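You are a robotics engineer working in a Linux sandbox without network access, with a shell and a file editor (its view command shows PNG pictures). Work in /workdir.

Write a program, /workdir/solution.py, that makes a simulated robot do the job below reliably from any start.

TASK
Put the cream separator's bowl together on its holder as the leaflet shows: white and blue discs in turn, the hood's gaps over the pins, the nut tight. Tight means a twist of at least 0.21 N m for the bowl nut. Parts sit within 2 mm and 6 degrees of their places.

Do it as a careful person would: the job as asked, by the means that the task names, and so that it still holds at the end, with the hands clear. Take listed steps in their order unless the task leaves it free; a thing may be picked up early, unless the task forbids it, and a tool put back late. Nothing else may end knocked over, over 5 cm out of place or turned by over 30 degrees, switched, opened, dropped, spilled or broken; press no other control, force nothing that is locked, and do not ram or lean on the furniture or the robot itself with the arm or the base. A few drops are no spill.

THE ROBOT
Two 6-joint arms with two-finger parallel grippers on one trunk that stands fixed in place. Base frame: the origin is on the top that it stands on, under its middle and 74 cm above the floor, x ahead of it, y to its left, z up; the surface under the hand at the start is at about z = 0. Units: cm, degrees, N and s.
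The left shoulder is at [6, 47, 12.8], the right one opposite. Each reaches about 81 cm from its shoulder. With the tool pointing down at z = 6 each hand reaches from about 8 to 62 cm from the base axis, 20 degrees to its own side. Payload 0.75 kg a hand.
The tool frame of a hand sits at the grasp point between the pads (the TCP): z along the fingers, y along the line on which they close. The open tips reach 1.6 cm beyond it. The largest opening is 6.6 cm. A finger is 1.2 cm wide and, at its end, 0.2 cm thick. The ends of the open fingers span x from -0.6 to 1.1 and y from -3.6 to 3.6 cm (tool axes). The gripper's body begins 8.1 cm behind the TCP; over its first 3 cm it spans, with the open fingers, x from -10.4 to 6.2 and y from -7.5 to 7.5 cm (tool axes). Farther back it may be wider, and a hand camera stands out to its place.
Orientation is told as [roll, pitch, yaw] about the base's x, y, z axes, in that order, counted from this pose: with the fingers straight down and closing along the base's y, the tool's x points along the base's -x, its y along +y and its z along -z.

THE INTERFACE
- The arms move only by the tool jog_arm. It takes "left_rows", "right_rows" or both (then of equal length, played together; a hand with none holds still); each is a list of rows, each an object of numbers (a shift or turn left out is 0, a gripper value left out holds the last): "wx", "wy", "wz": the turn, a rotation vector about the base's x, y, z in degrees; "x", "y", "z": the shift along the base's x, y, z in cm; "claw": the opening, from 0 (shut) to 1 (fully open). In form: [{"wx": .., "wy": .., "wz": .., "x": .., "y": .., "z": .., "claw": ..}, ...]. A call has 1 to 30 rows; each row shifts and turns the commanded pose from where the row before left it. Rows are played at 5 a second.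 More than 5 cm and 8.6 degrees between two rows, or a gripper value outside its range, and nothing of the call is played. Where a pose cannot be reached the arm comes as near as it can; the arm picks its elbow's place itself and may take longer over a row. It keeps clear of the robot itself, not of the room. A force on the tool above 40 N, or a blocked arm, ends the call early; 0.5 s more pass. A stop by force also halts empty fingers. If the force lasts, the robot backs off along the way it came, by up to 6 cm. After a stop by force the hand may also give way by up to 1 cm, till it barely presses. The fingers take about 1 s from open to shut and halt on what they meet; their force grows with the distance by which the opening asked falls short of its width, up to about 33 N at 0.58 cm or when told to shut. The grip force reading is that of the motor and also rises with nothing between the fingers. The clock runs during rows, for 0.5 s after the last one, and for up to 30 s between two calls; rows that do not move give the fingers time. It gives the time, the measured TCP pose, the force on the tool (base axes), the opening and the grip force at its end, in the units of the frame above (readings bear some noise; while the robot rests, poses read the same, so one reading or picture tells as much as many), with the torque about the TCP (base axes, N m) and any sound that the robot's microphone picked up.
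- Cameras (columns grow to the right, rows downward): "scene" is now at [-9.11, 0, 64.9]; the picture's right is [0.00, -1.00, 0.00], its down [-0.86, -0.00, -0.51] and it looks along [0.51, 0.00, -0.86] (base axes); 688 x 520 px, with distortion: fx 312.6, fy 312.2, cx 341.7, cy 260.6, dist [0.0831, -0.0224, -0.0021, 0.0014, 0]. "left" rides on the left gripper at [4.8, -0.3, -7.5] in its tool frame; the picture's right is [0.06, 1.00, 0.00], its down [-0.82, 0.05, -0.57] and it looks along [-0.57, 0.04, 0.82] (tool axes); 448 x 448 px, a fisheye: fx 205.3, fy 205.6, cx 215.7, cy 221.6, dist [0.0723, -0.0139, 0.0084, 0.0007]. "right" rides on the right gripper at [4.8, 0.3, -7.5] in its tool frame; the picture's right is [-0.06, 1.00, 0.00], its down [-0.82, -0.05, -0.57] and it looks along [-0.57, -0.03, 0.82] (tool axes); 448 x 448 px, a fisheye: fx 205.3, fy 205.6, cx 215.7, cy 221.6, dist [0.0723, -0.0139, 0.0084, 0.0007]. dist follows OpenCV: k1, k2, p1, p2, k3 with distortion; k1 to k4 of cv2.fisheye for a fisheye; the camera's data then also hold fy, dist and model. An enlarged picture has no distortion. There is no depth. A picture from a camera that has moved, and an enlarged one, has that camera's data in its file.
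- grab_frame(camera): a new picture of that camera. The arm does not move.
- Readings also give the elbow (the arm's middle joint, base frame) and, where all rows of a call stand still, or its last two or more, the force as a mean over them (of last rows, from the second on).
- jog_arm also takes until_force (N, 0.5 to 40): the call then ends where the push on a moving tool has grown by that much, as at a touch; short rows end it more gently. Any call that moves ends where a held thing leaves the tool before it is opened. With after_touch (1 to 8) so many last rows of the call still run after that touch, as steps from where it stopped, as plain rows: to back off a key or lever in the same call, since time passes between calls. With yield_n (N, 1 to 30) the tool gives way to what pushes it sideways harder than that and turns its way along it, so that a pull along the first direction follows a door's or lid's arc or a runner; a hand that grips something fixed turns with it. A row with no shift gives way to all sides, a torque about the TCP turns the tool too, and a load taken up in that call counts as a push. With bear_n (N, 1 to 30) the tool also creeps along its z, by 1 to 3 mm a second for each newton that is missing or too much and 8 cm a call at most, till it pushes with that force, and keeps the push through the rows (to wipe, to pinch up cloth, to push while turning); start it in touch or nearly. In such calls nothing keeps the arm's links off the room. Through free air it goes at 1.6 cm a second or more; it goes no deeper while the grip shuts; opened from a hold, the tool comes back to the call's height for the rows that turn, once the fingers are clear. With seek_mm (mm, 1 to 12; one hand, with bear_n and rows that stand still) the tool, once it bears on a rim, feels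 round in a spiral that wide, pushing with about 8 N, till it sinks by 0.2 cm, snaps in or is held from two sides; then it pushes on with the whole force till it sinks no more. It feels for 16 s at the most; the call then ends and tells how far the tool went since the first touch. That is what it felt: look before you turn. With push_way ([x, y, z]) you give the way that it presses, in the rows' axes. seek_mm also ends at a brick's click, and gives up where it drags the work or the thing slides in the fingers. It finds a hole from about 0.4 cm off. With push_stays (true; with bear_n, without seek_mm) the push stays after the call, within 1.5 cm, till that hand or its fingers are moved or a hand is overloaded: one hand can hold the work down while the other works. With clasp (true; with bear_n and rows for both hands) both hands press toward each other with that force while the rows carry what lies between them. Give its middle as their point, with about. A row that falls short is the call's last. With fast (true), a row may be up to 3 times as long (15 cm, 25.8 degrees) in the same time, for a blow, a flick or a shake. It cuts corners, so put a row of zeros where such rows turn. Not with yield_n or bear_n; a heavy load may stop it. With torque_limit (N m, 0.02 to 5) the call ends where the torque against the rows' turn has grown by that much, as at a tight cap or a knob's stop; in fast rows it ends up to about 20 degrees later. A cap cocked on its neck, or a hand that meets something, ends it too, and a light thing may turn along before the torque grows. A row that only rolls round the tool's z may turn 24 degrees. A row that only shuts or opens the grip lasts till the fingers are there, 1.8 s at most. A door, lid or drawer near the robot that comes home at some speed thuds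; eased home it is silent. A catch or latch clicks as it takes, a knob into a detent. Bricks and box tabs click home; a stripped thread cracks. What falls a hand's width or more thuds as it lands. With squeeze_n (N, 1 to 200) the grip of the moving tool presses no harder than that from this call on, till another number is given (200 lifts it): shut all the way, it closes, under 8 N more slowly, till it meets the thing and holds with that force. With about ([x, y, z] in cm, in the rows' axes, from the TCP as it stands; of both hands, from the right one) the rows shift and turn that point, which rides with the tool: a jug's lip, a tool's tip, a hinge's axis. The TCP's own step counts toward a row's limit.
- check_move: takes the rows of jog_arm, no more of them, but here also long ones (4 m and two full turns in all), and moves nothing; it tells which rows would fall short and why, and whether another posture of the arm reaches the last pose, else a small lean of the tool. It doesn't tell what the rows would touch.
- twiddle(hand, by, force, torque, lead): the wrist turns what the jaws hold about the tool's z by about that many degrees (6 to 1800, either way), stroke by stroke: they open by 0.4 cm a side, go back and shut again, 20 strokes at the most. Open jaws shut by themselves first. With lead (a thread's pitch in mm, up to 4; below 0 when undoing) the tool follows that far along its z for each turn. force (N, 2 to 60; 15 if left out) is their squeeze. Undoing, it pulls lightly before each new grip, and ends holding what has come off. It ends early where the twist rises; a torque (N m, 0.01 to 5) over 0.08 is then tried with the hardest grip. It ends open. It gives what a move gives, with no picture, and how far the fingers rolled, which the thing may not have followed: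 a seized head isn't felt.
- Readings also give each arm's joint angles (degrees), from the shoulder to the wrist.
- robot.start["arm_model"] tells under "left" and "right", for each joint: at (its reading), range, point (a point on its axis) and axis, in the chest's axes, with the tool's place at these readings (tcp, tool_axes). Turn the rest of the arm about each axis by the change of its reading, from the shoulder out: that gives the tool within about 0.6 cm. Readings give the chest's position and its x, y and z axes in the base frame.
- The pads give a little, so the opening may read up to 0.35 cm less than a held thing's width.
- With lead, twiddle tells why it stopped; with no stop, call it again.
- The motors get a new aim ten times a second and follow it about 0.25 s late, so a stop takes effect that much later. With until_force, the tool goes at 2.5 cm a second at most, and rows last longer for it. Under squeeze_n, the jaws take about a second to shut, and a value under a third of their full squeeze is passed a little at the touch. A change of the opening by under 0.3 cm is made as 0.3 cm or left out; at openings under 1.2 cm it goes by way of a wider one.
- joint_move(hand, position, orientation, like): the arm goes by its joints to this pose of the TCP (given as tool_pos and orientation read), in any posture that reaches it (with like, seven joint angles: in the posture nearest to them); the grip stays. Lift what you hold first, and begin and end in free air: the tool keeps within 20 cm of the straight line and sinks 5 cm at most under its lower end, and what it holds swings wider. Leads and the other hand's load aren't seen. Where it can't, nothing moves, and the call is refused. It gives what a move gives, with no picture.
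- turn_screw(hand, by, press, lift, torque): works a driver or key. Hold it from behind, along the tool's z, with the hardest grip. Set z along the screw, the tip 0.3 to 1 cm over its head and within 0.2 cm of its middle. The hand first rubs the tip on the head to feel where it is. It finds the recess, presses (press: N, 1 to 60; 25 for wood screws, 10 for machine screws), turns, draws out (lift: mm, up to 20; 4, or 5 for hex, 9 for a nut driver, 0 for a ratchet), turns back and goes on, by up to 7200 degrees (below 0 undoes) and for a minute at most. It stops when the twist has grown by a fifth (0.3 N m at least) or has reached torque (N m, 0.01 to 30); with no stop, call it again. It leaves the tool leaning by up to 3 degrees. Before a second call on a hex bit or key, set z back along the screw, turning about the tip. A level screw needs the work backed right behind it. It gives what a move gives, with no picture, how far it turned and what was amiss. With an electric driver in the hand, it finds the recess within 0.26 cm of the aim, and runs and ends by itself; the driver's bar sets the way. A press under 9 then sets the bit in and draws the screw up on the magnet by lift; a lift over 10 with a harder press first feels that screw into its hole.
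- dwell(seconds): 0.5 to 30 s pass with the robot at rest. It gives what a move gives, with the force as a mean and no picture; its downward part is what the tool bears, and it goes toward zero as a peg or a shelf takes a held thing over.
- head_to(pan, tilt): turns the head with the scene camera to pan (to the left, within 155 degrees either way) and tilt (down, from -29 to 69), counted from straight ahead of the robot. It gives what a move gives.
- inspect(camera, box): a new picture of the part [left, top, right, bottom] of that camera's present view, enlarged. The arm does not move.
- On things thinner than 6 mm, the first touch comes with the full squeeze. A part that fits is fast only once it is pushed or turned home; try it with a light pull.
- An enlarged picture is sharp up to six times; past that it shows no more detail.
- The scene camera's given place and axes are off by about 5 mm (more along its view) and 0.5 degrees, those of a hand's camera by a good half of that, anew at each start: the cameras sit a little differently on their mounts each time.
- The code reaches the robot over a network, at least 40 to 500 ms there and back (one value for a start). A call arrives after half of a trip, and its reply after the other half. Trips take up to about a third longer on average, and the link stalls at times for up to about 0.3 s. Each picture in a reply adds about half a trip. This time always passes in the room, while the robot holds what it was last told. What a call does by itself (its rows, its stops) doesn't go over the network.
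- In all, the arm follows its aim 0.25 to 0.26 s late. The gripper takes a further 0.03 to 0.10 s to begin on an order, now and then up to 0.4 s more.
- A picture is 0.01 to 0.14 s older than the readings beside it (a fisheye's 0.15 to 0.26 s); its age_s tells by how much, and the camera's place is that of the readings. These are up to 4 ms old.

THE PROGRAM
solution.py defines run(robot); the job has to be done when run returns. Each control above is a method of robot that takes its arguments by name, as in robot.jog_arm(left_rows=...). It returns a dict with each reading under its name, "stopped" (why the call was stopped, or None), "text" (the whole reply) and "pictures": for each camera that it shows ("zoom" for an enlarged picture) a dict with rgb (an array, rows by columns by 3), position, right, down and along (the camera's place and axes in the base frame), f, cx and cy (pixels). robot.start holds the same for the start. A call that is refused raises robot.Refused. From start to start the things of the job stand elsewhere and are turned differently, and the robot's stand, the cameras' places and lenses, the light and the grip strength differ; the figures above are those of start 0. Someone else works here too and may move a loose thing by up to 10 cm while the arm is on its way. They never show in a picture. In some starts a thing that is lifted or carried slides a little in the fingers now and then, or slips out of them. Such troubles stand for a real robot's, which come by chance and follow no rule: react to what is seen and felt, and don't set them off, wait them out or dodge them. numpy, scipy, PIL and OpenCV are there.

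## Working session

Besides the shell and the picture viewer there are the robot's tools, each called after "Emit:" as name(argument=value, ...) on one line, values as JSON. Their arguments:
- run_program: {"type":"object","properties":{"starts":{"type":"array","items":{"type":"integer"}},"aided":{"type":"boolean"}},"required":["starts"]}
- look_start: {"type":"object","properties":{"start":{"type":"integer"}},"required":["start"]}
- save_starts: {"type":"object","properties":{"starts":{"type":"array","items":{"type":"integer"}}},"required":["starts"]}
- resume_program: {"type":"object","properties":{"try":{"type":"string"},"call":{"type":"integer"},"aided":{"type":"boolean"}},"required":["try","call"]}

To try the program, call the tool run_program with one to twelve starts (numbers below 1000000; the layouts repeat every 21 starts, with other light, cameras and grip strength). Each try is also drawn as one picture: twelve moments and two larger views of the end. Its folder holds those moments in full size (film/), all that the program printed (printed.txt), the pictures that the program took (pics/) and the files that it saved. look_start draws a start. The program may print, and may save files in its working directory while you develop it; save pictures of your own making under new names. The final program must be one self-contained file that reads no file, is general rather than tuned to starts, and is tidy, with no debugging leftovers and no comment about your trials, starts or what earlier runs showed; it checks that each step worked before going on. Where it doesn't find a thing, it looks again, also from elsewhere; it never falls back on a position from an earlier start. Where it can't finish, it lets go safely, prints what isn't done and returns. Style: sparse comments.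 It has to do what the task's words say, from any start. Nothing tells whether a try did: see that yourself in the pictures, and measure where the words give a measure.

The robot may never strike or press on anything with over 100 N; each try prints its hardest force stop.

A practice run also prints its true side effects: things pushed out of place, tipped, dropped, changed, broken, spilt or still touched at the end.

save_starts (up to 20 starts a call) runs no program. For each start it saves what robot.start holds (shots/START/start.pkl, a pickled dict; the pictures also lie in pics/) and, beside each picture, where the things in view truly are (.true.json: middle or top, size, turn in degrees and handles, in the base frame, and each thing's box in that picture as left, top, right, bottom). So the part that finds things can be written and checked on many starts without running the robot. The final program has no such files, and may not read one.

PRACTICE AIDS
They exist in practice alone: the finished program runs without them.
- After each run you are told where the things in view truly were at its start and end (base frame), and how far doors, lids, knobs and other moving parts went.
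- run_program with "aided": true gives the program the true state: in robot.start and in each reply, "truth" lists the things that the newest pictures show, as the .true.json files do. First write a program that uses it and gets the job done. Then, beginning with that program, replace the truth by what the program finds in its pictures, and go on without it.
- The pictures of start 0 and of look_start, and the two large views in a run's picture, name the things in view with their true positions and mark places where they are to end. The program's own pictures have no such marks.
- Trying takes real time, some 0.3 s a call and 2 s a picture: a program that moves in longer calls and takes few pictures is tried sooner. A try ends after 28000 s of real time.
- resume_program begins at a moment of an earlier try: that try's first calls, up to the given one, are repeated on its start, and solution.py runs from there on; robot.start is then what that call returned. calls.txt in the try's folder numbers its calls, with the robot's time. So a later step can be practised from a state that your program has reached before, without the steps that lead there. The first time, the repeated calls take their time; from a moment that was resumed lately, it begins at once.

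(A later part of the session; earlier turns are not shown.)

Emit:
run_program(starts=[20,211,214,216,218,222,224,228,229,213,221,220])

```text
start 20: the program ran to its end; ended at 2183 s after 1064 calls; force stops 0; side effects: none; picture: runs/026_start20/film.png
truly, at the start (base frame, cm): bowl base middle [32.1, 59.3, 5.3], turned 29.0 degrees; sealing ring middle [22.8, -40.5, 1.5], turned -118.0 degrees; distributor cone middle [4.6, 29.3, 2.9], turned 26.0 degrees; white disc middle [26.7, 17.9, 3.0], turned -90.0 degrees; blue disc middle [27.4, -27.4, 3.0], turned -91.0 degrees; white disc middle [35.9, 17.9, 3.0], turned -90.0 degrees; blue disc middle [26.6, 27.1, 3.0], turned -90.0 degrees; white disc middle [27.6, -18.2, 3.0], turned -91.0 degrees; blue disc middle [37.0, -9.2, 3.0], turned -91.0 degrees; white disc middle [27.8, -9.0, 3.0], turned -91.0 degrees; blue disc middle [26.5, 36.3, 3.0], turned -90.0 degrees; white disc middle [35.8, 27.1, 3.0], turned -90.0 degrees; red top disc middle [36.8, -18.4, 3.7], turned -91.0 degrees; bowl hood middle [13.1, -27.2, 3.6], turned 105.0 degrees; bowl nut middle [57.3, -6.2, 0.7], turned -21.0 degrees; ring rest middle [22.8, -40.5, 0.7], turned -118.0 degrees
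truly, at the end (base frame, cm): bowl base middle [26.5, 5.0, 6.7], turned -93.0 degrees; bowl hood middle [26.5, 5.0, 7.2], turned 87.0 degrees; bowl nut middle [26.5, 5.0, 11.4], turned -43.0 degrees; bowl rest middle [26.5, 48.0, 1.0], turned -90.0 degrees; ring rest middle [22.7, -40.5, 0.7], turned -118.0 degrees; drying board middle [31.2, 27.1, 2.3], turned -90.0 degrees; drying board middle [32.2, -18.3, 2.3], turned -91.0 degrees
Setback: the ring is not where it was seen
Setback: the ring lies out of reach
Setback: the ring is not where it was seen
Setback: the ring lies out of reach
Setback: the ring is not where it was seen
Setback: the ring is not where it was seen
Setback: the ring is not where it was seen

start 211: the program ran to its end; ended at 1047 s after 655 calls; force stops 0; side effects: none; picture: runs/026_start211/film.png
truly, at the start (base frame, cm): bowl base middle [30.9, 38.5, 5.3], turned -97.0 degrees; sealing ring middle [22.6, -56.6, 1.5], turned -117.0 degrees; distributor cone middle [34.4, -7.6, 2.9], turned 27.0 degrees; white disc middle [28.8, 4.7, 3.0], turned -91.0 degrees; blue disc middle [21.3, -40.5, 3.0], turned -82.0 degrees; white disc middle [38.0, 4.6, 3.0], turned -91.0 degrees; blue disc middle [28.9, 13.9, 3.0], turned -91.0 degrees; white disc middle [20.0, -31.4, 3.0], turned -82.0 degrees; blue disc middle [27.8, -21.0, 3.0], turned -82.0 degrees; white disc middle [18.7, -22.3, 3.0], turned -82.0 degrees; blue disc middle [29.0, 23.1, 3.0], turned -91.0 degrees; white disc middle [38.1, 13.8, 3.0], turned -91.0 degrees; red top disc middle [29.1, -30.1, 3.7], turned -82.0 degrees; bowl hood middle [37.5, -55.8, 3.6], turned 73.0 degrees; bowl nut middle [46.2, -43.9, 0.7], turned -29.0 degrees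; drying board middle [33.5, 13.9, 2.3], turned -91.0 degrees
truly, at the end (base frame, cm): bowl base middle [21.5, -10.0, 6.7], turned -93.0 degrees; sealing ring middle [21.4, -10.0, 3.4], turned -21.0 degrees; distributor cone middle [21.5, -10.0, 6.4], turned 42.0 degrees; white disc middle [21.5, -10.0, 5.9], turned -84.0 degrees; blue disc middle [21.5, -10.0, 5.6], turned -37.0 degrees; white disc middle [21.5, -10.1, 6.6], turned -86.0 degrees; blue disc middle [21.5, -10.0, 6.3], turned -115.0 degrees; white disc middle [21.5, -9.9, 5.2], turned -80.0 degrees; blue disc middle [21.5, -9.9, 4.9], turned -79.0 degrees; white disc middle [21.5, -10.0, 4.6], turned -85.0 degrees; blue disc middle [21.5, -10.0, 7.0], turned -111.0 degrees; white disc middle [21.5, -10.0, 7.3], turned -153.0 degrees; red top disc middle [21.5, -10.0, 8.4], turned -51.0 degrees; bowl hood middle [21.5, -10.0, 7.2], turned 86.0 degrees; bowl nut middle [21.5, -10.0, 11.4], turned 32.0 degrees; ring rest middle [22.5, -56.5, 0.7], turned -117.0 degrees

start 214: the program ran to its end; ended at 1193 s after 638 calls; force stops 0; side effects: none; picture: runs/026_start214/film.png
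truly, at the start (base frame, cm): bowl base middle [43.4, 29.9, 5.3], turned -148.0 degrees; sealing ring middle [28.4, -49.9, 1.5], turned -72.0 degrees; distributor cone middle [45.8, 13.2, 2.9], turned -52.0 degrees; white disc middle [19.8, 6.0, 3.0], turned -82.0 degrees; blue disc middle [19.6, -37.0, 3.0], turned -84.0 degrees; white disc middle [28.9, 7.3, 3.0], turned -82.0 degrees; blue disc middle [18.5, 15.1, 3.0], turned -82.0 degrees; white disc middle [18.7, -27.9, 3.0], turned -84.0 degrees; blue disc middle [27.0, -17.8, 3.0], turned -84.0 degrees; white disc middle [17.8, -18.7, 3.0], turned -84.0 degrees; blue disc middle [17.2, 24.2, 3.0], turned -82.0 degrees; white disc middle [27.6, 16.4, 3.0], turned -82.0 degrees; red top disc middle [27.8, -27.0, 3.7], turned -84.0 degrees; bowl hood middle [44.4, -16.7, 3.6], turned -111.0 degrees; bowl nut middle [41.9, -42.7, 0.7], turned -1.0 degrees; drying board middle [23.1, 15.7, 2.3], turned -82.0 degrees
truly, at the end (base frame, cm): bowl base middle [26.5, -5.0, 6.7], turned 87.0 degrees; sealing ring middle [26.4, -5.0, 3.4], turned -1.0 degrees; distributor cone middle [26.4, -5.0, 6.4], turned -85.0 degrees; white disc middle [26.5, -5.0, 4.6], turned -108.0 degrees; white disc middle [26.5, -5.0, 5.2], turned -93.0 degrees; blue disc middle [26.5, -5.0, 4.9], turned -108.0 degrees; blue disc middle [26.5, -5.0, 6.3], turned -64.0 degrees; white disc middle [26.5, -5.0, 6.6], turned -95.0 degrees; blue disc middle [26.5, -4.9, 5.6], turned -80.0 degrees; white disc middle [26.5, -5.0, 5.9], turned -93.0 degrees; red top disc middle [26.5, -5.0, 8.4], turned -66.0 degrees; bowl hood middle [26.5, -4.9, 7.2], turned -94.0 degrees; bowl nut middle [26.5, -5.0, 11.4], turned 13.0 degrees; ring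 rest middle [28.3, -49.9, 0.7], turned -72.0 degrees; bowl rest middle [26.5, 38.0, 1.0], turned -90.0 degrees; drying board middle [23.3, -27.4, 2.3], turned -84.0 degrees

start 216: the program ran to its end; ended at 1126 s after 632 calls; force stops 0; side effects: none; picture: runs/026_start216/film.png
truly, at the start (base frame, cm): bowl base middle [37.6, 36.8, 5.3], turned 47.0 degrees; sealing ring middle [23.8, -54.1, 1.5], turned -96.0 degrees; distributor cone middle [36.8, 14.5, 2.9], turned -114.0 degrees; white disc middle [17.3, 2.7, 3.0], turned -84.0 degrees; blue disc middle [21.0, -41.9, 3.0], turned -90.0 degrees; white disc middle [26.5, 3.6, 3.0], turned -84.0 degrees; blue disc middle [16.3, 11.8, 3.0], turned -84.0 degrees; white disc middle [21.0, -32.7, 3.0], turned -90.0 degrees; blue disc middle [30.2, -23.5, 3.0], turned -90.0 degrees; white disc middle [21.0, -23.5, 3.0], turned -90.0 degrees; blue disc middle [15.4, 21.0, 3.0], turned -84.0 degrees; white disc middle [25.5, 12.8, 3.0], turned -84.0 degrees; red top disc middle [30.2, -32.7, 3.7], turned -90.0 degrees; bowl hood middle [43.6, -32.0, 3.6], turned 161.0 degrees; bowl nut middle [3.2, -19.0, 0.7], turned 35.0 degrees; drying board middle [20.9, 12.3, 2.3], turned -84.0 degrees
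truly, at the end (base frame, cm): bowl base middle [21.5, -10.0, 6.7], turned -93.0 degrees; sealing ring middle [21.5, -10.1, 3.4], turned -11.0 degrees; distributor cone middle [21.4, -10.1, 6.4], turned -123.0 degrees; white disc middle [21.5, -10.0, 4.6], turned -90.0 degrees; blue disc middle [21.5, -10.1, 5.6], turned -63.0 degrees; white disc middle [21.4, -10.0, 6.6], turned -91.0 degrees; blue disc middle [21.4, -10.1, 6.3], turned -90.0 degrees; white disc middle [21.5, -10.1, 5.9], turned -63.0 degrees; blue disc middle [21.5, -10.1, 4.9], turned -65.0 degrees; white disc middle [21.5, -10.1, 5.2], turned -83.0 degrees; blue disc middle [21.4, -10.1, 7.0], turned -73.0 degrees; red top disc middle [21.4, -10.0, 8.4], turned -56.0 degrees; bowl hood middle [21.5, -10.0, 7.2], turned -91.0 degrees; bowl nut middle [21.5, -10.0, 11.4], turned -43.0 degrees; ring rest middle [24.0, -54.2, 0.7], turned -96.0 degrees; bowl rest middle [21.5, 33.0, 1.0], turned -90.0 degrees

start 218: the program ran to its end; ended at 1137 s after 627 calls; force stops 0; side effects: none; picture: runs/026_start218/film.png
truly, at the start (base frame, cm): bowl base middle [41.4, 39.2, 5.3], turned 14.0 degrees; sealing ring middle [22.1, -50.5, 1.5], turned -85.0 degrees; distributor cone middle [12.0, 23.8, 2.9], turned -148.0 degrees; white disc middle [31.7, 8.0, 3.0], turned -91.0 degrees; blue disc middle [26.0, -36.9, 3.0], turned -90.0 degrees; white disc middle [40.9, 7.8, 3.0], turned -91.0 degrees; blue disc middle [31.8, 17.2, 3.0], turned -91.0 degrees; white disc middle [26.0, -27.7, 3.0], turned -90.0 degrees; blue disc middle [35.2, -18.5, 3.0], turned -90.0 degrees; white disc middle [26.0, -18.5, 3.0], turned -90.0 degrees; blue disc middle [32.0, 26.4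, 3.0], turned -91.0 degrees; white disc middle [41.0, 17.0, 3.0], turned -91.0 degrees; red top disc middle [35.2, -27.7, 3.7], turned -90.0 degrees; bowl hood middle [36.1, -5.5, 3.6], turned 84.0 degrees; bowl nut middle [40.4, -48.6, 0.7], turned -30.0 degrees; drying board middle [36.4, 17.1, 2.3], turned -91.0 degrees
truly, at the end (base frame, cm): bowl base middle [26.5, -5.0, 6.7], turned -93.0 degrees; sealing ring middle [26.4, -5.0, 3.4], turned -17.0 degrees; distributor cone middle [26.5, -5.0, 6.4], turned -149.0 degrees; white disc middle [26.5, -5.0, 4.6], turned -103.0 degrees; blue disc middle [26.5, -5.1, 7.0], turned -64.0 degrees; white disc middle [26.5, -5.1, 5.2], turned -104.0 degrees; blue disc middle [26.5, -5.0, 4.9], turned -111.0 degrees; white disc middle [26.5, -5.1, 7.3], turned -63.0 degrees; blue disc middle [26.5, -5.0, 6.3], turned -71.0 degrees; white disc middle [26.5, -5.0, 6.6], turned -92.0 degrees; blue disc middle [26.5, -5.0, 5.6], turned -112.0 degrees; white disc middle [26.5, -5.0, 5.9], turned -125.0 degrees; red top disc middle [26.5, -5.0, 8.4], turned -59.0 degrees; bowl hood middle [26.5, -4.9, 7.2], turned 86.0 degrees; bowl nut middle [26.5, -5.0, 11.4], turned -61.0 degrees; ring rest middle [22.1, -50.7, 0.7], turned -85.0 degrees

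start 222: the program ran to its end; ended at 1054 s after 640 calls; force stops 0; side effects: none; picture: runs/026_start222/film.png
truly, at the start (base frame, cm): bowl base middle [42.1, 42.7, 5.3], turned -143.0 degrees; sealing ring middle [26.7, -52.8, 1.5], turned -101.0 degrees; distributor cone middle [37.0, -4.3, 2.9], turned 23.0 degrees; white disc middle [22.6, 8.3, 3.0], turned -93.0 degrees; blue disc middle [22.4, -35.3, 3.0], turned -91.0 degrees; white disc middle [31.8, 7.8, 3.0], turned -93.0 degrees; blue disc middle [23.1, 17.5, 3.0], turned -93.0 degrees; white disc middle [22.5, -26.1, 3.0], turned -91.0 degrees; blue disc middle [31.8, -17.0, 3.0], turned -91.0 degrees; white disc middle [22.6, -16.9, 3.0], turned -91.0 degrees; blue disc middle [23.7, 26.7, 3.0], turned -93.0 degrees; white disc middle [32.3, 17.0, 3.0], turned -93.0 degrees; red top disc middle [31.7, -26.2, 3.7], turned -91.0 degrees; bowl hood middle [41.6, -57.2, 3.6], turned 73.0 degrees; bowl nut middle [41.8, -13.0, 0.7], turned 57.0 degrees; drying board middle [27.1, -26.1, 2.3], turned -91.0 degrees
truly, at the end (base frame, cm): bowl base middle [26.5, -5.0, 6.7], turned 87.0 degrees; sealing ring middle [26.5, -5.0, 3.4], turned -22.0 degrees; distributor cone middle [26.5, -5.0, 6.4], turned 53.0 degrees; white disc middle [26.5, -5.0, 5.9], turned -93.0 degrees; blue disc middle [26.5, -5.0, 5.6], turned -61.0 degrees; white disc middle [26.6, -5.0, 6.6], turned -104.0 degrees; blue disc middle [26.5, -5.0, 6.3], turned -105.0 degrees; white disc middle [26.5, -5.0, 5.2], turned -90.0 degrees; white disc middle [26.5, -5.0, 4.6], turned -91.0 degrees; blue disc middle [26.6, -5.0, 7.0], turned -105.0 degrees; white disc middle [26.6, -5.0, 7.3],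 turned -114.0 degrees; red top disc middle [26.5, -5.0, 8.4], turned -70.0 degrees; bowl hood middle [26.5, -4.9, 7.2], turned 88.0 degrees; bowl nut middle [26.5, -5.0, 11.4], turned 15.0 degrees; ring rest middle [26.6, -52.7, 0.7], turned -100.0 degrees; bowl rest middle [26.5, 38.0, 1.0], turned -90.0 degrees

start 224: the program ran to its end; ended at 1183 s after 638 calls; force stops 0; side effects: none; picture: runs/026_start224/film.png
truly, at the start (base frame, cm): bowl base middle [38.6, 44.5, 5.3], turned 162.0 degrees; sealing ring middle [21.6, -48.1, 1.5], turned -96.0 degrees; distributor cone middle [43.1, 25.6, 2.9], turned -11.0 degrees; white disc middle [25.3, 7.5, 3.0], turned -80.0 degrees; blue disc middle [23.8, -35.1, 3.0], turned -97.0 degrees; white disc middle [34.3, 9.0, 3.0], turned -80.0 degrees; blue disc middle [23.7, 16.6, 3.0], turned -80.0 degrees; white disc middle [24.9, -25.9, 3.0], turned -97.0 degrees; blue disc middle [35.1, -17.9, 3.0], turned -97.0 degrees; white disc middle [26.0, -16.8, 3.0], turned -97.0 degrees; blue disc middle [22.2, 25.6, 3.0], turned -80.0 degrees; white disc middle [32.8, 18.1, 3.0], turned -80.0 degrees; red top disc middle [34.0, -27.0, 3.7], turned -97.0 degrees; bowl hood middle [47.1, -37.1, 3.6], turned -142.0 degrees; bowl nut middle [37.2, -46.8, 0.7], turned 94.0 degrees; drying board middle [28.3, 17.3, 2.3], turned -80.0 degrees
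truly, at the end (base frame, cm): bowl base middle [26.5, -5.0, 6.7], turned 87.0 degrees; sealing ring middle [26.6, -5.0, 3.4], turned -35.0 degrees; distributor cone middle [26.6, -5.0, 6.4], turned -53.0 degrees; white disc middle [26.6, -5.0, 4.6], turned -102.0 degrees; blue disc middle [26.6, -5.1, 7.0], turned -74.0 degrees; white disc middle [26.5, -5.1, 5.2], turned -101.0 degrees; blue disc middle [26.6, -5.0, 4.9], turned -102.0 degrees; white disc middle [26.6, -5.1, 7.3], turned -72.0 degrees; blue disc middle [26.6, -5.1, 6.3], turned -75.0 degrees; white disc middle [26.6, -5.0, 6.6], turned -94.0 degrees; blue disc middle [26.5, -5.1, 5.6], turned -82.0 degrees; white disc middle [26.6, -5.1, 5.9], turned -112.0 degrees; red top disc middle [26.5, -5.0, 8.4], turned -73.0 degrees; bowl hood middle [26.6, -5.0, 7.2], turned -93.0 degrees; bowl nut middle [26.5, -5.0, 11.4], turned -178.0 degrees; ring rest middle [21.6, -48.2, 0.7], turned -96.0 degrees

start 228: the program ran to its end; ended at 981 s after 652 calls; force stops 0; side effects: none; picture: runs/026_start228/film.png
truly, at the start (base frame, cm): bowl base middle [46.1, 39.6, 5.3], turned -175.0 degrees; sealing ring middle [29.0, -52.3, 1.5], turned -94.0 degrees; distributor cone middle [8.9, 23.1, 2.9], turned 37.0 degrees; white disc middle [32.4, 8.2, 3.0], turned -83.0 degrees; blue disc middle [23.3, -36.6, 3.0], turned -93.0 degrees; white disc middle [41.6, 9.2, 3.0], turned -83.0 degrees; blue disc middle [31.4, 17.3, 3.0], turned -83.0 degrees; white disc middle [23.7, -27.4, 3.0], turned -93.0 degrees; blue disc middle [33.3, -18.6, 3.0], turned -93.0 degrees; white disc middle [24.1, -18.2, 3.0], turned -93.0 degrees; blue disc middle [30.3, 26.4, 3.0], turned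 -83.0 degrees; white disc middle [40.5, 18.3, 3.0], turned -83.0 degrees; red top disc middle [32.9, -27.8, 3.7], turned -93.0 degrees; bowl hood middle [51.3, -25.0, 3.6], turned -137.0 degrees; bowl nut middle [35.1, -61.8, 0.7], turned -40.0 degrees; drying board middle [28.3, -27.6, 2.3], turned -93.0 degrees
truly, at the end (base frame, cm): bowl base middle [26.5, -5.0, 6.7], turned 87.0 degrees; sealing ring middle [26.4, -5.0, 3.4], turned -22.0 degrees; distributor cone middle [26.5, -5.1, 6.4], turned 46.0 degrees; white disc middle [26.5, -5.1, 4.6], turned -94.0 degrees; blue disc middle [26.5, -5.1, 7.0], turned -128.0 degrees; white disc middle [26.5, -5.1, 5.2], turned -104.0 degrees; blue disc middle [26.5, -5.1, 4.9], turned -93.0 degrees; white disc middle [26.5, -5.0, 7.3], turned -69.0 degrees; blue disc middle [26.5, -5.1, 6.3], turned -70.0 degrees; white disc middle [26.5, -5.1, 6.6], turned -90.0 degrees; blue disc middle [26.5, -5.1, 5.6], turned -135.0 degrees; white disc middle [26.5, -5.1, 5.9], turned -127.0 degrees; red top disc middle [26.5, -5.0, 8.4], turned -69.0 degrees; bowl hood middle [26.6, -5.0, 7.2], turned -93.0 degrees; bowl nut middle [26.5, -5.0, 11.4], turned 15.0 degrees; ring rest middle [29.0, -52.4, 0.7], turned -94.0 degrees
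Setback: the left hand's camera does not make out the holder
Setback: the left hand's camera does not make out the holder

start 229: the program ran to its end; ended at 1136 s after 773 calls; force stops 1, the hardest at 42 N; side effects: none; picture: runs/026_start229/film.png
truly, at the start (base frame, cm): bowl base middle [21.1, 43.3, 5.3], turned -71.0 degrees; sealing ring middle [24.3, -52.5, 1.5], turned -94.0 degrees; distributor cone middle [38.3, -7.2, 2.9], turned 76.0 degrees; white disc middle [26.5, 9.8, 3.0], turned -93.0 degrees; blue disc middle [23.2, -35.6, 3.0], turned -88.0 degrees; white disc middle [35.6, 9.4, 3.0], turned -93.0 degrees; blue disc middle [26.9, 19.0, 3.0], turned -93.0 degrees; white disc middle [22.9, -26.4, 3.0], turned -88.0 degrees; blue disc middle [31.9, -16.9, 3.0], turned -88.0 degrees; white disc middle [22.7, -17.2, 3.0], turned -88.0 degrees; blue disc middle [27.3, 28.2, 3.0], turned -93.0 degrees; white disc middle [36.0, 18.6, 3.0], turned -93.0 degrees; red top disc middle [32.1, -26.1, 3.7], turned -88.0 degrees; bowl hood middle [44.5, -35.7, 3.6], turned 176.0 degrees; bowl nut middle [35.2, -48.1, 0.7], turned -45.0 degrees; drying board middle [31.5, 18.8, 2.3], turned -93.0 degrees
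truly, at the end (base frame, cm): bowl base middle [26.4, -4.9, 6.7], turned -90.0 degrees; sealing ring middle [26.4, -4.9, 3.4], turned -102.0 degrees; distributor cone middle [26.4, -5.0, 6.4], turned 90.0 degrees; white disc middle [26.5, -5.0, 5.9], turned -104.0 degrees; blue disc middle [26.5, -5.0, 4.9], turned -76.0 degrees; white disc middle [26.5, -5.1, 6.7], turned -103.0 degrees; blue disc middle [26.4, -5.0, 5.6], turned -105.0 degrees; white disc middle [26.5, -5.0, 5.2], turned -70.0 degrees; blue disc middle [13.1, -14.5, 1.0], turned -89.0 degrees; blue disc middle [26.5, -5.0, 6.3], turned -133.0 degrees; white disc middle [36.0, 18.6, 3.0], turned -93.0 degrees; red top disc middle [32.2, -25.9, 3.7], turned -89.0 degrees; bowl hood middle [44.5, -35.7, 3.6], turned 176.0 degrees; bowl nut middle [35.2, -48.1, 0.7], turned -45.0 degrees; ring rest middle [25.4, -52.6, 0.7], turned -91.0 degrees; bowl rest middle [26.5, 38.0, 1.0], turned -90.0 degrees
Setback: the fingers missed the ring
Setback: the fingers missed the ring
Setback: the right arm was stopped: stopped in row 6 (right hand): the force on the tool passed its limit at 42 N (the readings are from after the stop); the commanded pose is now the measured one
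Setback: the fingers do not come round the ring
Setback: the fingers missed the ring
Setback: the blue disc does not go down to its seat
Setback: the blue disc does not go down to its seat
Setback: the blue disc does not go down to its seat
Setback: the blue disc does not go down to its seat
Setback: the fingers do not come round the blue disc
Setback: the fingers do not come round the blue disc
Setback: the fingers do not come round the blue disc
Setback: the fingers do not come round the blue disc
Setback: the fingers do not come round the blue disc
Setback: the fingers do not come round the blue disc
Setback: the fingers do not come round the blue disc
Setback: the fingers do not come round the blue disc
Setback: the fingers do not come round the blue disc
Setback: the fingers do not come round the blue disc
Setback: the fingers do not come round the blue disc
Setback: the fingers do not come round the blue disc
Setback: the fingers do not come round the blue disc
Setback: the fingers do not come round the blue disc
Setback: the fingers do not come round the blue disc
Not done: blue disc, white disc, top disc, hood, nut (the fingers do not come round the blue disc)

start 213: the program ran to its end; ended at 1162 s after 671 calls; force stops 0; side effects: none; picture: runs/026_start213/film.png
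truly, at the start (base frame, cm): bowl base middle [24.0, 53.7, 5.3], turned -178.0 degrees; sealing ring middle [19.8, -39.4, 1.5], turned -118.0 degrees; distributor cone middle [41.1, 41.2, 3.4], turned 152.0 degrees; white disc middle [25.9, 17.7, 3.0], turned -100.0 degrees; blue disc middle [23.8, -24.8, 3.0], turned -93.0 degrees; white disc middle [34.9, 16.2, 3.0], turned -100.0 degrees; blue disc middle [27.4, 26.8, 3.0], turned -100.0 degrees; white disc middle [24.3, -15.6, 3.0], turned -93.0 degrees; blue disc middle [33.9, -6.8, 3.0], turned -93.0 degrees; white disc middle [24.7, -6.4, 3.0], turned -93.0 degrees; blue disc middle [29.0, 35.9, 3.0], turned -100.0 degrees; white disc middle [36.5, 25.2, 3.0], turned -100.0 degrees; red top disc middle [33.4, -16.0, 3.7], turned -93.0 degrees; bowl hood middle [37.8, -27.9, 4.3], turned -79.0 degrees; drying board middle [28.9, -15.8, 2.3], turned -93.0 degrees; drying board middle [32.0, 26.0, 2.3], turned -100.0 degrees
truly, at the end (base frame, cm): bowl base middle [26.5, 5.0, 6.7], turned 87.0 degrees; bowl hood middle [26.5, 5.0, 7.2], turned -94.0 degrees; bowl nut middle [26.5, 5.0, 11.4], turned -42.0 degrees; bowl rest middle [26.7, 47.5, 1.0], turned -88.0 degrees; ring rest middle [20.4, -38.8, 0.7], turned -118.0 degrees; drying board middle [32.0, 26.0, 2.3], turned -100.0 degrees

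start 221: the program ran to its end; ended at 2247 s after 1061 calls; force stops 0; side effects: none; picture: runs/026_start221/film.png
truly, at the start (base frame, cm): bowl base middle [12.3, 35.0, 5.2], turned -112.0 degrees; sealing ring middle [18.9, -56.5, 1.5], turned -105.0 degrees; distributor cone middle [35.0, 32.0, 2.9], turned -25.0 degrees; white disc middle [24.7, 1.7, 3.0], turned -99.0 degrees; blue disc middle [25.6, -41.7, 3.0], turned -77.0 degrees; white disc middle [33.8, 0.3, 3.0], turned -99.0 degrees; blue disc middle [26.1, 10.8, 3.0], turned -99.0 degrees; white disc middle [23.5, -32.7, 3.0], turned -77.0 degrees; blue disc middle [30.3, -21.7, 3.0], turned -77.0 degrees; white disc middle [21.4, -23.8, 3.0], turned -77.0 degrees; blue disc middle [27.5, 19.9, 3.0], turned -99.0 degrees; white disc middle [35.2, 9.4, 3.0], turned -99.0 degrees; red top disc middle [32.4, -30.6, 3.7], turned -77.0 degrees; bowl hood middle [31.6, -60.0, 3.6], turned -77.0 degrees; bowl nut middle [40.5, -54.4, 0.7], turned 175.0 degrees; drying board middle [30.7, 10.1, 2.3], turned -99.0 degrees
truly, at the end (base frame, cm): bowl base middle [21.5, -10.0, 6.7], turned 90.0 degrees; bowl hood middle [21.4, -9.9, 7.2], turned 91.0 degrees; bowl nut middle [44.2, -50.4, 0.7], turned 179.0 degrees; ring rest middle [18.8, -56.8, 0.7], turned -105.0 degrees; bowl rest middle [19.2, 33.6, 1.0], turned -66.0 degrees; drying board middle [27.9, -31.7, 2.3], turned -77.0 degrees
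Setback: the fingers do not come round the nut
Setback: the nut lies out of reach
Setback: the nut lies out of reach
Setback: the nut lies out of reach
Setback: the nut lies out of reach
Setback: the nut lies out of reach
Setback: the nut is not where it was seen
Setback: the nut lies out of reach
Setback: no nut is to be seen
Setback: no nut is to be seen
Setback: no nut is to be seen
Setback: no nut is to be seen
Not done: nut (no nut is to be seen)

start 220: the program ran to its end; ended at 1494 s after 771 calls; force stops 0; side effects: none; picture: runs/026_start220/film.png
truly, at the start (base frame, cm): bowl base middle [17.4, 55.6, 5.3], turned -113.0 degrees; sealing ring middle [39.1, -37.5, 1.5], turned -111.0 degrees; distributor cone middle [36.7, 43.5, 3.4], turned -144.0 degrees; white disc middle [28.4, 17.0, 3.0], turned -84.0 degrees; blue disc middle [25.8, -25.7, 3.0], turned -90.0 degrees; white disc middle [37.6, 18.0, 3.0], turned -84.0 degrees; blue disc middle [27.4, 26.1, 3.0], turned -84.0 degrees; white disc middle [25.8, -16.5, 3.0], turned -90.0 degrees; blue disc middle [34.9, -7.3, 3.0], turned -90.0 degrees; white disc middle [25.7, -7.3, 3.0], turned -90.0 degrees; blue disc middle [26.4, 35.3, 3.0], turned -84.0 degrees; white disc middle [36.5, 27.2, 3.0], turned -84.0 degrees; red top disc middle [35.0, -16.5, 3.7], turned -90.0 degrees; bowl hood middle [46.5, -18.5, 3.6], turned -61.0 degrees; bowl nut middle [14.8, -33.0, 0.7], turned 153.0 degrees; ring rest middle [39.1, -37.5, 0.7], turned -111.0 degrees
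truly, at the end (base frame, cm): bowl base middle [26.5, 5.0, 6.7], turned 87.0 degrees; bowl hood middle [26.6, 5.0, 7.2], turned -92.0 degrees; bowl nut middle [26.5, 5.0, 11.4], turned -100.0 degrees; bowl rest middle [26.5, 48.0, 1.0], turned -90.0 degrees; ring rest middle [39.1, -37.5, 0.7], turned -111.0 degrees; drying board middle [32.0, 26.7, 2.3], turned -84.0 degrees
Setback: the left arm was stopped: stopped in row 25 (left hand): the held thing left the tool; the commanded pose is now the measured one
Setback: the cone is not in its seat
Setback: the white disc needs another grip
```

```bash
cd /workdir; wc -l src/*; cat src/a_geom.py src/b_parts.py
```

```text
  219 src/a_geom.py
  108 src/b_parts.py
  382 src/c_view.py
  284 src/d_arm.py
  224 src/e_room.py
  659 src/f_job.py
 1876 total
"""Puts the cream separator's bowl together on its holder, guided by the cameras."""
import itertools

import cv2
import numpy as np
from scipy.spatial import ConvexHull
from scipy.spatial.transform import Rotation

inv, norm, rad, deg = np.linalg.inv, np.linalg.norm, np.radians, np.degrees
UP = np.array([0.0, 0.0, 1.0])


# ---------------------------------------------------------------- geometry

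def rot(vector):
    return cv2.Rodrigues(np.array(vector, float))[0]


def rotvec(R):
    return Rotation.from_matrix(R).as_rotvec()


def frame(R=np.eye(3), p=(0, 0, 0)):
    T = np.eye(4)
    T[:3, :3], T[:3, 3] = R, p
    return T


def upright(p, yaw=0.0):
    return frame(rot(UP * yaw), p)


def apply(T, X):
    return X @ T[:3, :3].T + T[:3, 3]


def unit(v):
    return v / np.maximum(norm(v, axis=-1, keepdims=True), 1e-12)


def nudged(T, step):
    """T turned about its own origin by step[:3] and shifted by step[3:]."""
    return frame(rot(step[:3]) @ T[:3, :3], T[:3, 3] + step[3:])


def gap(A, B):
    """The step that takes B to A."""
    return np.r_[rotvec(A[:3, :3] @ B[:3, :3].T), A[:3, 3] - B[:3, 3]]


def swing(a, b):
    """The shortest turn from direction a to direction b."""
    axis = np.cross(a, b)
    return rot(unit(axis) * np.arctan2(norm(axis), a @ b))


def yaw_of(T):
    level = swing(T[:3, 2], UP) @ T[:3, 0]
    return np.arctan2(level[1], level[0])


def tilt_of(T):
    return deg(np.arccos(np.clip(T[2, 2], -1, 1)))


def wrap(angle, period=2 * np.pi):
    return (angle + period / 2) % period - period / 2


def spread(tilt, yaw, level, height):
    """Standard deviations of a pose, from degrees and centimetres."""
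    return np.array([rad(tilt), rad(tilt), rad(yaw), level, level, height])


# ------------------------------------------------------------------ shapes

class Lathe:
    """A solid of revolution, given by (radius, height) pairs from the bottom up."""

    def __init__(self, profile, at=(0, 0, 0)):
        self.at = np.array(at, float)
        bands = [(*a, *b) for a, b in zip(profile, profile[1:]) if b[1] > a[1]]
        self.r0, self.z0, self.r1, self.z1 = np.array(bands, float).T
        self.middle = self.at + UP * (self.z0[0] + self.z1[-1]) / 2
        self.reach = np.hypot(max(r for r, _ in profile), (self.z1[-1] - self.z0[0]) / 2)

    def blocks(self, X, eye, grow):
        X, d = (X - self.at)[:, None], (eye - X)[:, None]
        dz = np.where(abs(d[..., 2]) < 1e-6, 1e-6, d[..., 2])
        ta, tb = (self.z0 - X[..., 2]) / dz, (self.z1 - X[..., 2]) / dz
        lo, hi = np.maximum(np.minimum(ta, tb), 1e-4), np.minimum(np.maximum(ta, tb), 1)
        slope = (self.r1 - self.r0) / (self.z1 - self.z0)
        r, dr = self.r0 + grow + slope * (X[..., 2] - self.z0), slope * dz
        a = (d[..., :2] ** 2).sum(-1) - dr ** 2
        b = (X[..., :2] * d[..., :2]).sum(-1) - r * dr
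        c = (X[..., :2] ** 2).sum(-1) - r ** 2
        nearest = np.clip(-b / np.where(a > 1e-9, a, 1e-9), lo, hi)
        inside = np.min([(a * t + 2 * b) * t + c for t in (lo, hi, nearest)], axis=0) < 0
        return (inside & (hi > lo)).any(1)


class Hull:
    """The convex solid around some points."""

    def __init__(self, points):
        points = np.array(points, float)
        self.planes = np.unique(ConvexHull(points).equations.round(6), axis=0)
        self.middle = (points.min(0) + points.max(0)) / 2
        self.reach = norm(points - self.middle, axis=1).max()

    def blocks(self, X, eye, grow):
        height = X @ self.planes[:, :3].T + self.planes[:, 3] - grow
        rate = (eye - X) @ self.planes[:, :3].T
        t = -height / np.where(abs(rate) < 1e-9, 1e-9, rate)
        enter = np.where(rate <= -1e-9, t, 0).max(1)
        leave = np.where(rate > -1e-9, t, 1).min(1)
        return np.maximum(enter, 0) < np.minimum(leave, 1)


def blocked(solids, X, eye, grow):
    out = np.zeros(len(X), bool)
    way = unit(X - eye)
    for solid in solids:
        to = solid.middle - eye
        near = np.flatnonzero((to @ to - (way @ to) ** 2 < (solid.reach + 0.5) ** 2) & ~out)
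        if len(near):
            out[near] = solid.blocks(X[near], eye, grow)
    return out


def rectangle(x, y, z):
    return [(x, y, z), (-x, y, z), (-x, -y, z), (x, -y, z)]


def rings(profile, count=12):
    a = np.arange(count) * 2 * np.pi / count
    return np.vstack([np.c_[r * np.cos(a), r * np.sin(a), np.full(count, z)] for r, z in profile])


def loop(corners):
    return list(zip(corners, corners[1:] + corners[:1]))


class Shape:
    """Solids, and the circles, flanks and lines on them that show as edges.

    A circle is (radius, height, wall, x, y); wall is the height of a thin band
    below it, negative where the band faces inward. A hollow shape shows its inside from below.
    """

    def __init__(self, solids, circles=(), flanks=(), lines=(), inside=None):
        self.solids, self.inside = list(solids), inside
        self.circles = [np.r_[c, 0, 0, 0][:5] for c in circles]
        self.flanks = list(flanks)
        self.lines = [np.array(line, float) for line in lines]

    def edges(self, eye, f, pitch=3.0):
        """Points on the edges that show from eye, some pixels apart, and their directions."""
        if self.inside and norm(eye[:2]) < -1.4 * eye[2]:
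            return self.inside.edges(eye, f, pitch)
        lines = list(self.lines)
        for (r0, z0), (r1, z1) in self.flanks:
            c = (r0 + (r1 - r0) / (z1 - z0) * (eye[2] - z0)) / max(norm(eye[:2]), 1e-6)
            if abs(c) < 0.97:
                for a in np.arctan2(eye[1], eye[0]) + np.array([1, -1]) * np.arccos(c):
                    u = np.array([np.cos(a), np.sin(a), 0])
                    lines.append(np.array([u * r0 + UP * z0, u * r1 + UP * z1]))
        X, D, E = [], [], []
        for k, (r, z, wall, x, y) in enumerate(self.circles):
            n = int(np.clip(2 * np.pi * r * f / norm(eye - (x, y, z)) / pitch, 8, 90))
            a = np.arange(n) * 2 * np.pi / n
            out = np.c_[np.cos(a), np.sin(a), np.zeros(n)]
            half = UP * np.copysign(wall / 2, eye[2] - z + abs(wall) / 2)
            near = r * out + (x, y, z - abs(wall) / 2) + half
            band = wall * f * (out * (eye - near)).sum(1) / ((eye - near) ** 2).sum(1)
            wide = band > 2.5
            near[(band > 0) & ~wide] -= half
            X += [near, near[wide] - 2 * half]
            D.append(np.cross(UP, np.r_[out, out[wide]]))
            E.append(np.full(n + wide.sum(), k))
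        for k, (a, b) in enumerate(lines, len(self.circles)):
            angle = np.arccos(min(unit(a - eye) @ unit(b - eye), 1))
            n = int(np.clip(angle * f / pitch, 1, 50))
            X.append(a + (np.arange(n)[:, None] + 0.75) / (n + 0.5) * (b - a))
            D.append(np.tile(unit(b - a), (n, 1)))
            E.append(np.full(n, k))
        X, D, E = np.vstack(X), np.vstack(D), np.concatenate(E)
        seen = ~blocked(self.solids, X, eye, -0.02)
        return X[seen], D[seen], E[seen]


class Torus(Shape):
    """A ring of round section that lies on the level 0."""

    def __init__(self, radius, cord):
        super().__init__([])
        self.radius, self.cord = radius, cord

    def edges(self, eye, f, pitch=3.0):
        n = int(np.clip(2 * np.pi * self.radius * f / norm(eye) / pitch, 8, 90))
        core = rings([(self.radius, self.cord)], n)
        D = np.cross(UP, core) / self.radius
        side = self.cord * unit(np.cross(D, core - eye))
        return np.r_[core + side, core - side], np.r_[D, D], np.repeat([0, 1], n)


class Body:
    """A shape at a pose that is known to within sigma; a held one's pose is in the tool's frame."""

    def __init__(self, shape, T, sigma=np.zeros(6), kind=None, held=False):
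        self.shape, self.T, self.sigma, self.kind, self.held = shape, T, sigma, kind, held
        self.support, self.seen = 0.0, 0

    def copy(self):
        return Body(self.shape, self.T.copy(), self.sigma, self.kind, self.held)

    @property
    def p(self):
        return self.T[:3, 3]


# The parts, each with its origin in the middle of its foot (cm).

def turned(profile, circles, flanks, solids=(), lines=(), inside=None):
    sides = [(profile[k], profile[k + 1]) for k in flanks]
    return Shape([Lathe(profile), *solids], circles, sides, lines, inside)


def both_ends(points):
    return [np.array(points, float) * (s, s, 1) for s in (1, -1)]


PIN = [(r, y, z) for r in (3.7, 4.11) for y, z in
       ((0.3, 1.2), (0.3, 2.64), (0.06, 3), (-0.06, 3), (-0.3, 2.64), (-0.3, 1.2))]
PIN_EDGES = ((0, 1), (1, 2), (3, 4), (4, 5), (6, 7), (7, 8), (9, 10), (10, 11),
             (1, 7), (2, 8), (3, 9), (4, 10), (6, 11))
PIN_LINES = [line for a, b in PIN_EDGES for line in both_ends([PIN[a], PIN[b]])]
GAP_LINES = [line for y in (0.45, -0.45) for line in both_ends([(3.55, y, 0.5), (3.98, y, 0.5)])]
HEXAGON = [(1.732 * np.cos(a), 1.732 * np.sin(a)) for a in rad(np.arange(30, 390, 60))]

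BASE = turned([(3.8, 1.2), (3.8, 1.8), (3.06, 1.8), (2.96, 2.1), (0.7, 2.1), (0.7, 10), (0.39, 10.6)],
              [(3.8, 1.8, 0.6), (3, 2.1, 0.3), (0.7, 2.1), (0.39, 10.6)], [4, 5],
              [Hull(p) for p in both_ends(PIN)], PIN_LINES)
RING = Torus(3.3, 0.2)
CONE = turned([(2.75, 0), (2.75, 0.07), (1.35, 1.7), (1.05, 1.7), (1.05, 5.2), (0.92, 5.7)],
              [(2.75, 0.07, 0.07), (1.35, 1.7), (0.75, 5.7)], [1, 3])
HOLLOW = Shape([], [(3, 0.05), (1.1, 1.95)])
DISC = turned([(3, 0), (3, 0.25), (1.45, 2)], [(3, 0.25, 0.25), (1.1, 2)], [1], inside=HOLLOW)
TOP_DISC = turned([(3, 0), (3, 0.25), (1.4, 2), (1.4, 3.4)], [(3, 0.25, 0.25), (1.4, 3.4), (1.1, 3.4)], [1, 2],
                  inside=HOLLOW)
HOOD = turned([(4.02, 0), (4.02, 0.5), (3.56, 0.5), (3.56, 3.77), (1.83, 5.77), (1.83, 7.2)],
              [(4.02, 0.5), (3.56, 0.5), (3.56, 3.77), (1.83, 5.77), (1.82, 7.2), (0.75, 7.2)], [2, 3, 4],
              lines=GAP_LINES)
NUT = Shape([Hull([(x, y, z) for x, y in HEXAGON for z in (0, 1.3)])], [(0.72, 1.3)],
            lines=[line for z in (0, 1.3) for line in loop([(x, y, z) for x, y in HEXAGON])])
HOLDER = Shape([Hull(rectangle(5.12, 3.52, 0) + rectangle(5.12, 3.52, 1.03)),
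                Hull(rectangle(2.43, 1.82, 1) + rectangle(2.43, 1.82, 2.5))],
               [(0.36, 1.22, 0, x, y) for x, y, _ in rectangle(4.12, 2.52, 0)],
               lines=loop(rectangle(5.12, 3.52, 1.03)) + loop(rectangle(2.43, 1.82, 2.5))
               + loop(rectangle(1.52, 0.92, 2.5)))
MACHINE = turned([(8.7, 0), (8.7, 1.2), (6.3, 2.7), (5.2, 12), (7.15, 12), (7.15, 18.7), (3, 18.7), (3, 25),
                  (9.45, 25), (11.55, 33.3)],
                 [(8.7, 1.2, 1.2), (7.15, 18.7), (9.45, 25), (11.55, 33.3), (10.85, 33.3)], [8])
SPOUTS = np.array([[(7, 0, 14), (13.8, 0, 11.5)], [(5.44, 4.41, 17.5), (10.72, 8.68, 15)]])
PLANK = Shape([Hull(rectangle(13.79, 8.98, 0) + rectangle(13.79, 8.98, 0.97))],
              lines=loop(rectangle(13.79, 8.98, 0.97)))
LEAFLET = Shape([], lines=loop([(21, 0, 0.5), (-21, 0, 0.5), (-21, 14.1, 26.5), (21, 14.1, 26.5)]))


def pegs(side):
    """Where the pegs stand on the board left (1) or right (-1) of the holder."""
    return np.array([(x, y, 2) for x in (-9.2, 0, 9.2) for y in (-4.6, 4.6) if (x, y) != (-side * 9.2, 4.6)])


def board(side):
    """A drying board with all its discs."""
    discs = [Lathe([(3, 0), (3, 0.25), (1.4, 2), (1.4, 3.4)], p) for p in pegs(side)]
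    return Shape(PLANK.solids + discs, [(3, 2.25, 0.25, x, y) for x, y, _ in pegs(side)], lines=PLANK.lines)


def fingers(opening):
    """The two fingers on their rail, and the edges of their tips, in the tool's frame."""
    wedge = [(1.0, -0.1, 1.65), (-0.3, -0.1, 1.65), (1.0, 0.3, 1.65), (-2.7, 0.5, -5.3),
             (1.9, 0.5, -3.6), (2.05, 2.9, -3.6), (-2.7, 3, -5.3)]
    knuckle = [(x, y, z) for x in (-2.5, 2.5) for y, z in ((0.55, -3.6), (3.5, -3.6), (0.55, -8), (5.5, -8))]
    tip = [[(0.75, 0, 1.6), (-0.22, 0, 1.6)], [(-0.22, 0, 1.6), (-2.32, 0.57, -4.07)],
           [(0.75, 0.2, 1.6), (1.49, 1.75, -2.07)]]

    def pair(points):
        return [(np.array(points) + (0, opening / 2, 0)) * (1, s, 1) for s in (1, -1)]
    rail = rectangle(2.5, 9, -7.35) + rectangle(2.5, 9, -12)
    return (Shape([Hull(p) for p in pair(wedge) + pair(knuckle) + [rail]]),
            Shape([], lines=[line for ends in tip for line in pair(ends)]))


class Kind:
    """What a thing looks like: its edges, its colour and where that shows, its bulk and its symmetry."""

    def __init__(self, name, shape, colour, skin, bulk, period=0):
        self.name, self.shape, self.colour, self.period = name, shape, colour, rad(period)
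        self.skin, self.bulk, self.profile = rings(skin), rings(bulk), bulk
        self.middle = self.skin.mean(0)
        self.radius, self.height = np.max(bulk, axis=0)


HOLDER_KIND = Kind("holder", HOLDER, "red", [(3, 1.03), (1.7, 2.5)], [(5.1, 0), (2.4, 2.5)], 180)
MACHINE_KIND = Kind("separator", MACHINE, "red", [(7.5, 2), (6, 6)], [(8.7, 0)])
KINDS = {kind.name: kind for kind in (
    Kind("base", BASE, "steel", [(3.4, 1.8), (2, 2.1), (0.7, 4)],
         [(1.1, 0), (3.9, 1.2), (4.1, 3), (0.7, 3.1), (0.7, 7), (0.4, 10.6)], 180),
    Kind("ring", RING, "black", [(3.3, 0.25)], [(3.5, 0), (3.5, 0.4)]),
    Kind("cone", CONE, "brass", [(2, 0.95), (1.05, 3)], [(2.75, 0), (1.3, 1.7), (1, 5.7)]),
    Kind("white disc", DISC, "white", [(2.2, 1.15)], [(3, 0), (1.45, 2)]),
    Kind("blue disc", DISC, "blue", [(2.2, 1.15)], [(3, 0), (1.45, 2)]),
    Kind("top disc", TOP_DISC, "red", [(2.2, 1.15), (1.4, 2.7)], [(3, 0), (1.4, 2), (1.4, 3.4)]),
    Kind("hood", HOOD, "steel", [(3.56, 2), (2.7, 4.8), (1.3, 7.2)],
         [(4, 0), (3.56, 3.8), (1.83, 5.8), (1.83, 7.2)], 180),
    Kind("nut", NUT, "brass", [(1.15, 1.3)], [(1.7, 0), (1.7, 1.3)], 60))}


def hand_balls(opening):
    """Balls that fill the hand, as centres in the tool's frame and radii."""
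    finger = [(0.25, 0.1, 1.2, 0.5), (0.2, 0.4, 0, 0.9), (0, 0.8, -1.5, 1.4), (-0.2, 1.3, -3.4, 2.1), (0, 1.5, -6, 2.5)]
    return np.array([(x, s * (opening / 2 + y), z, r) for x, y, z, r in finger for s in (1, -1)]
                    + [(x, y, -9.7, 2.2) for x in (-1.5, 1.5) for y in (-5.5, -2, 2, 5.5)]
                    + [(4.8, 0, -8.8, 2.3), (4.5, 0, -12.5, 2.5), (-5, 0, -10.6, 2.8), (-8, 0, -10.6, 2.6),
                       (0, 0, -14, 4), (0, 0, -20, 4.5)])
```

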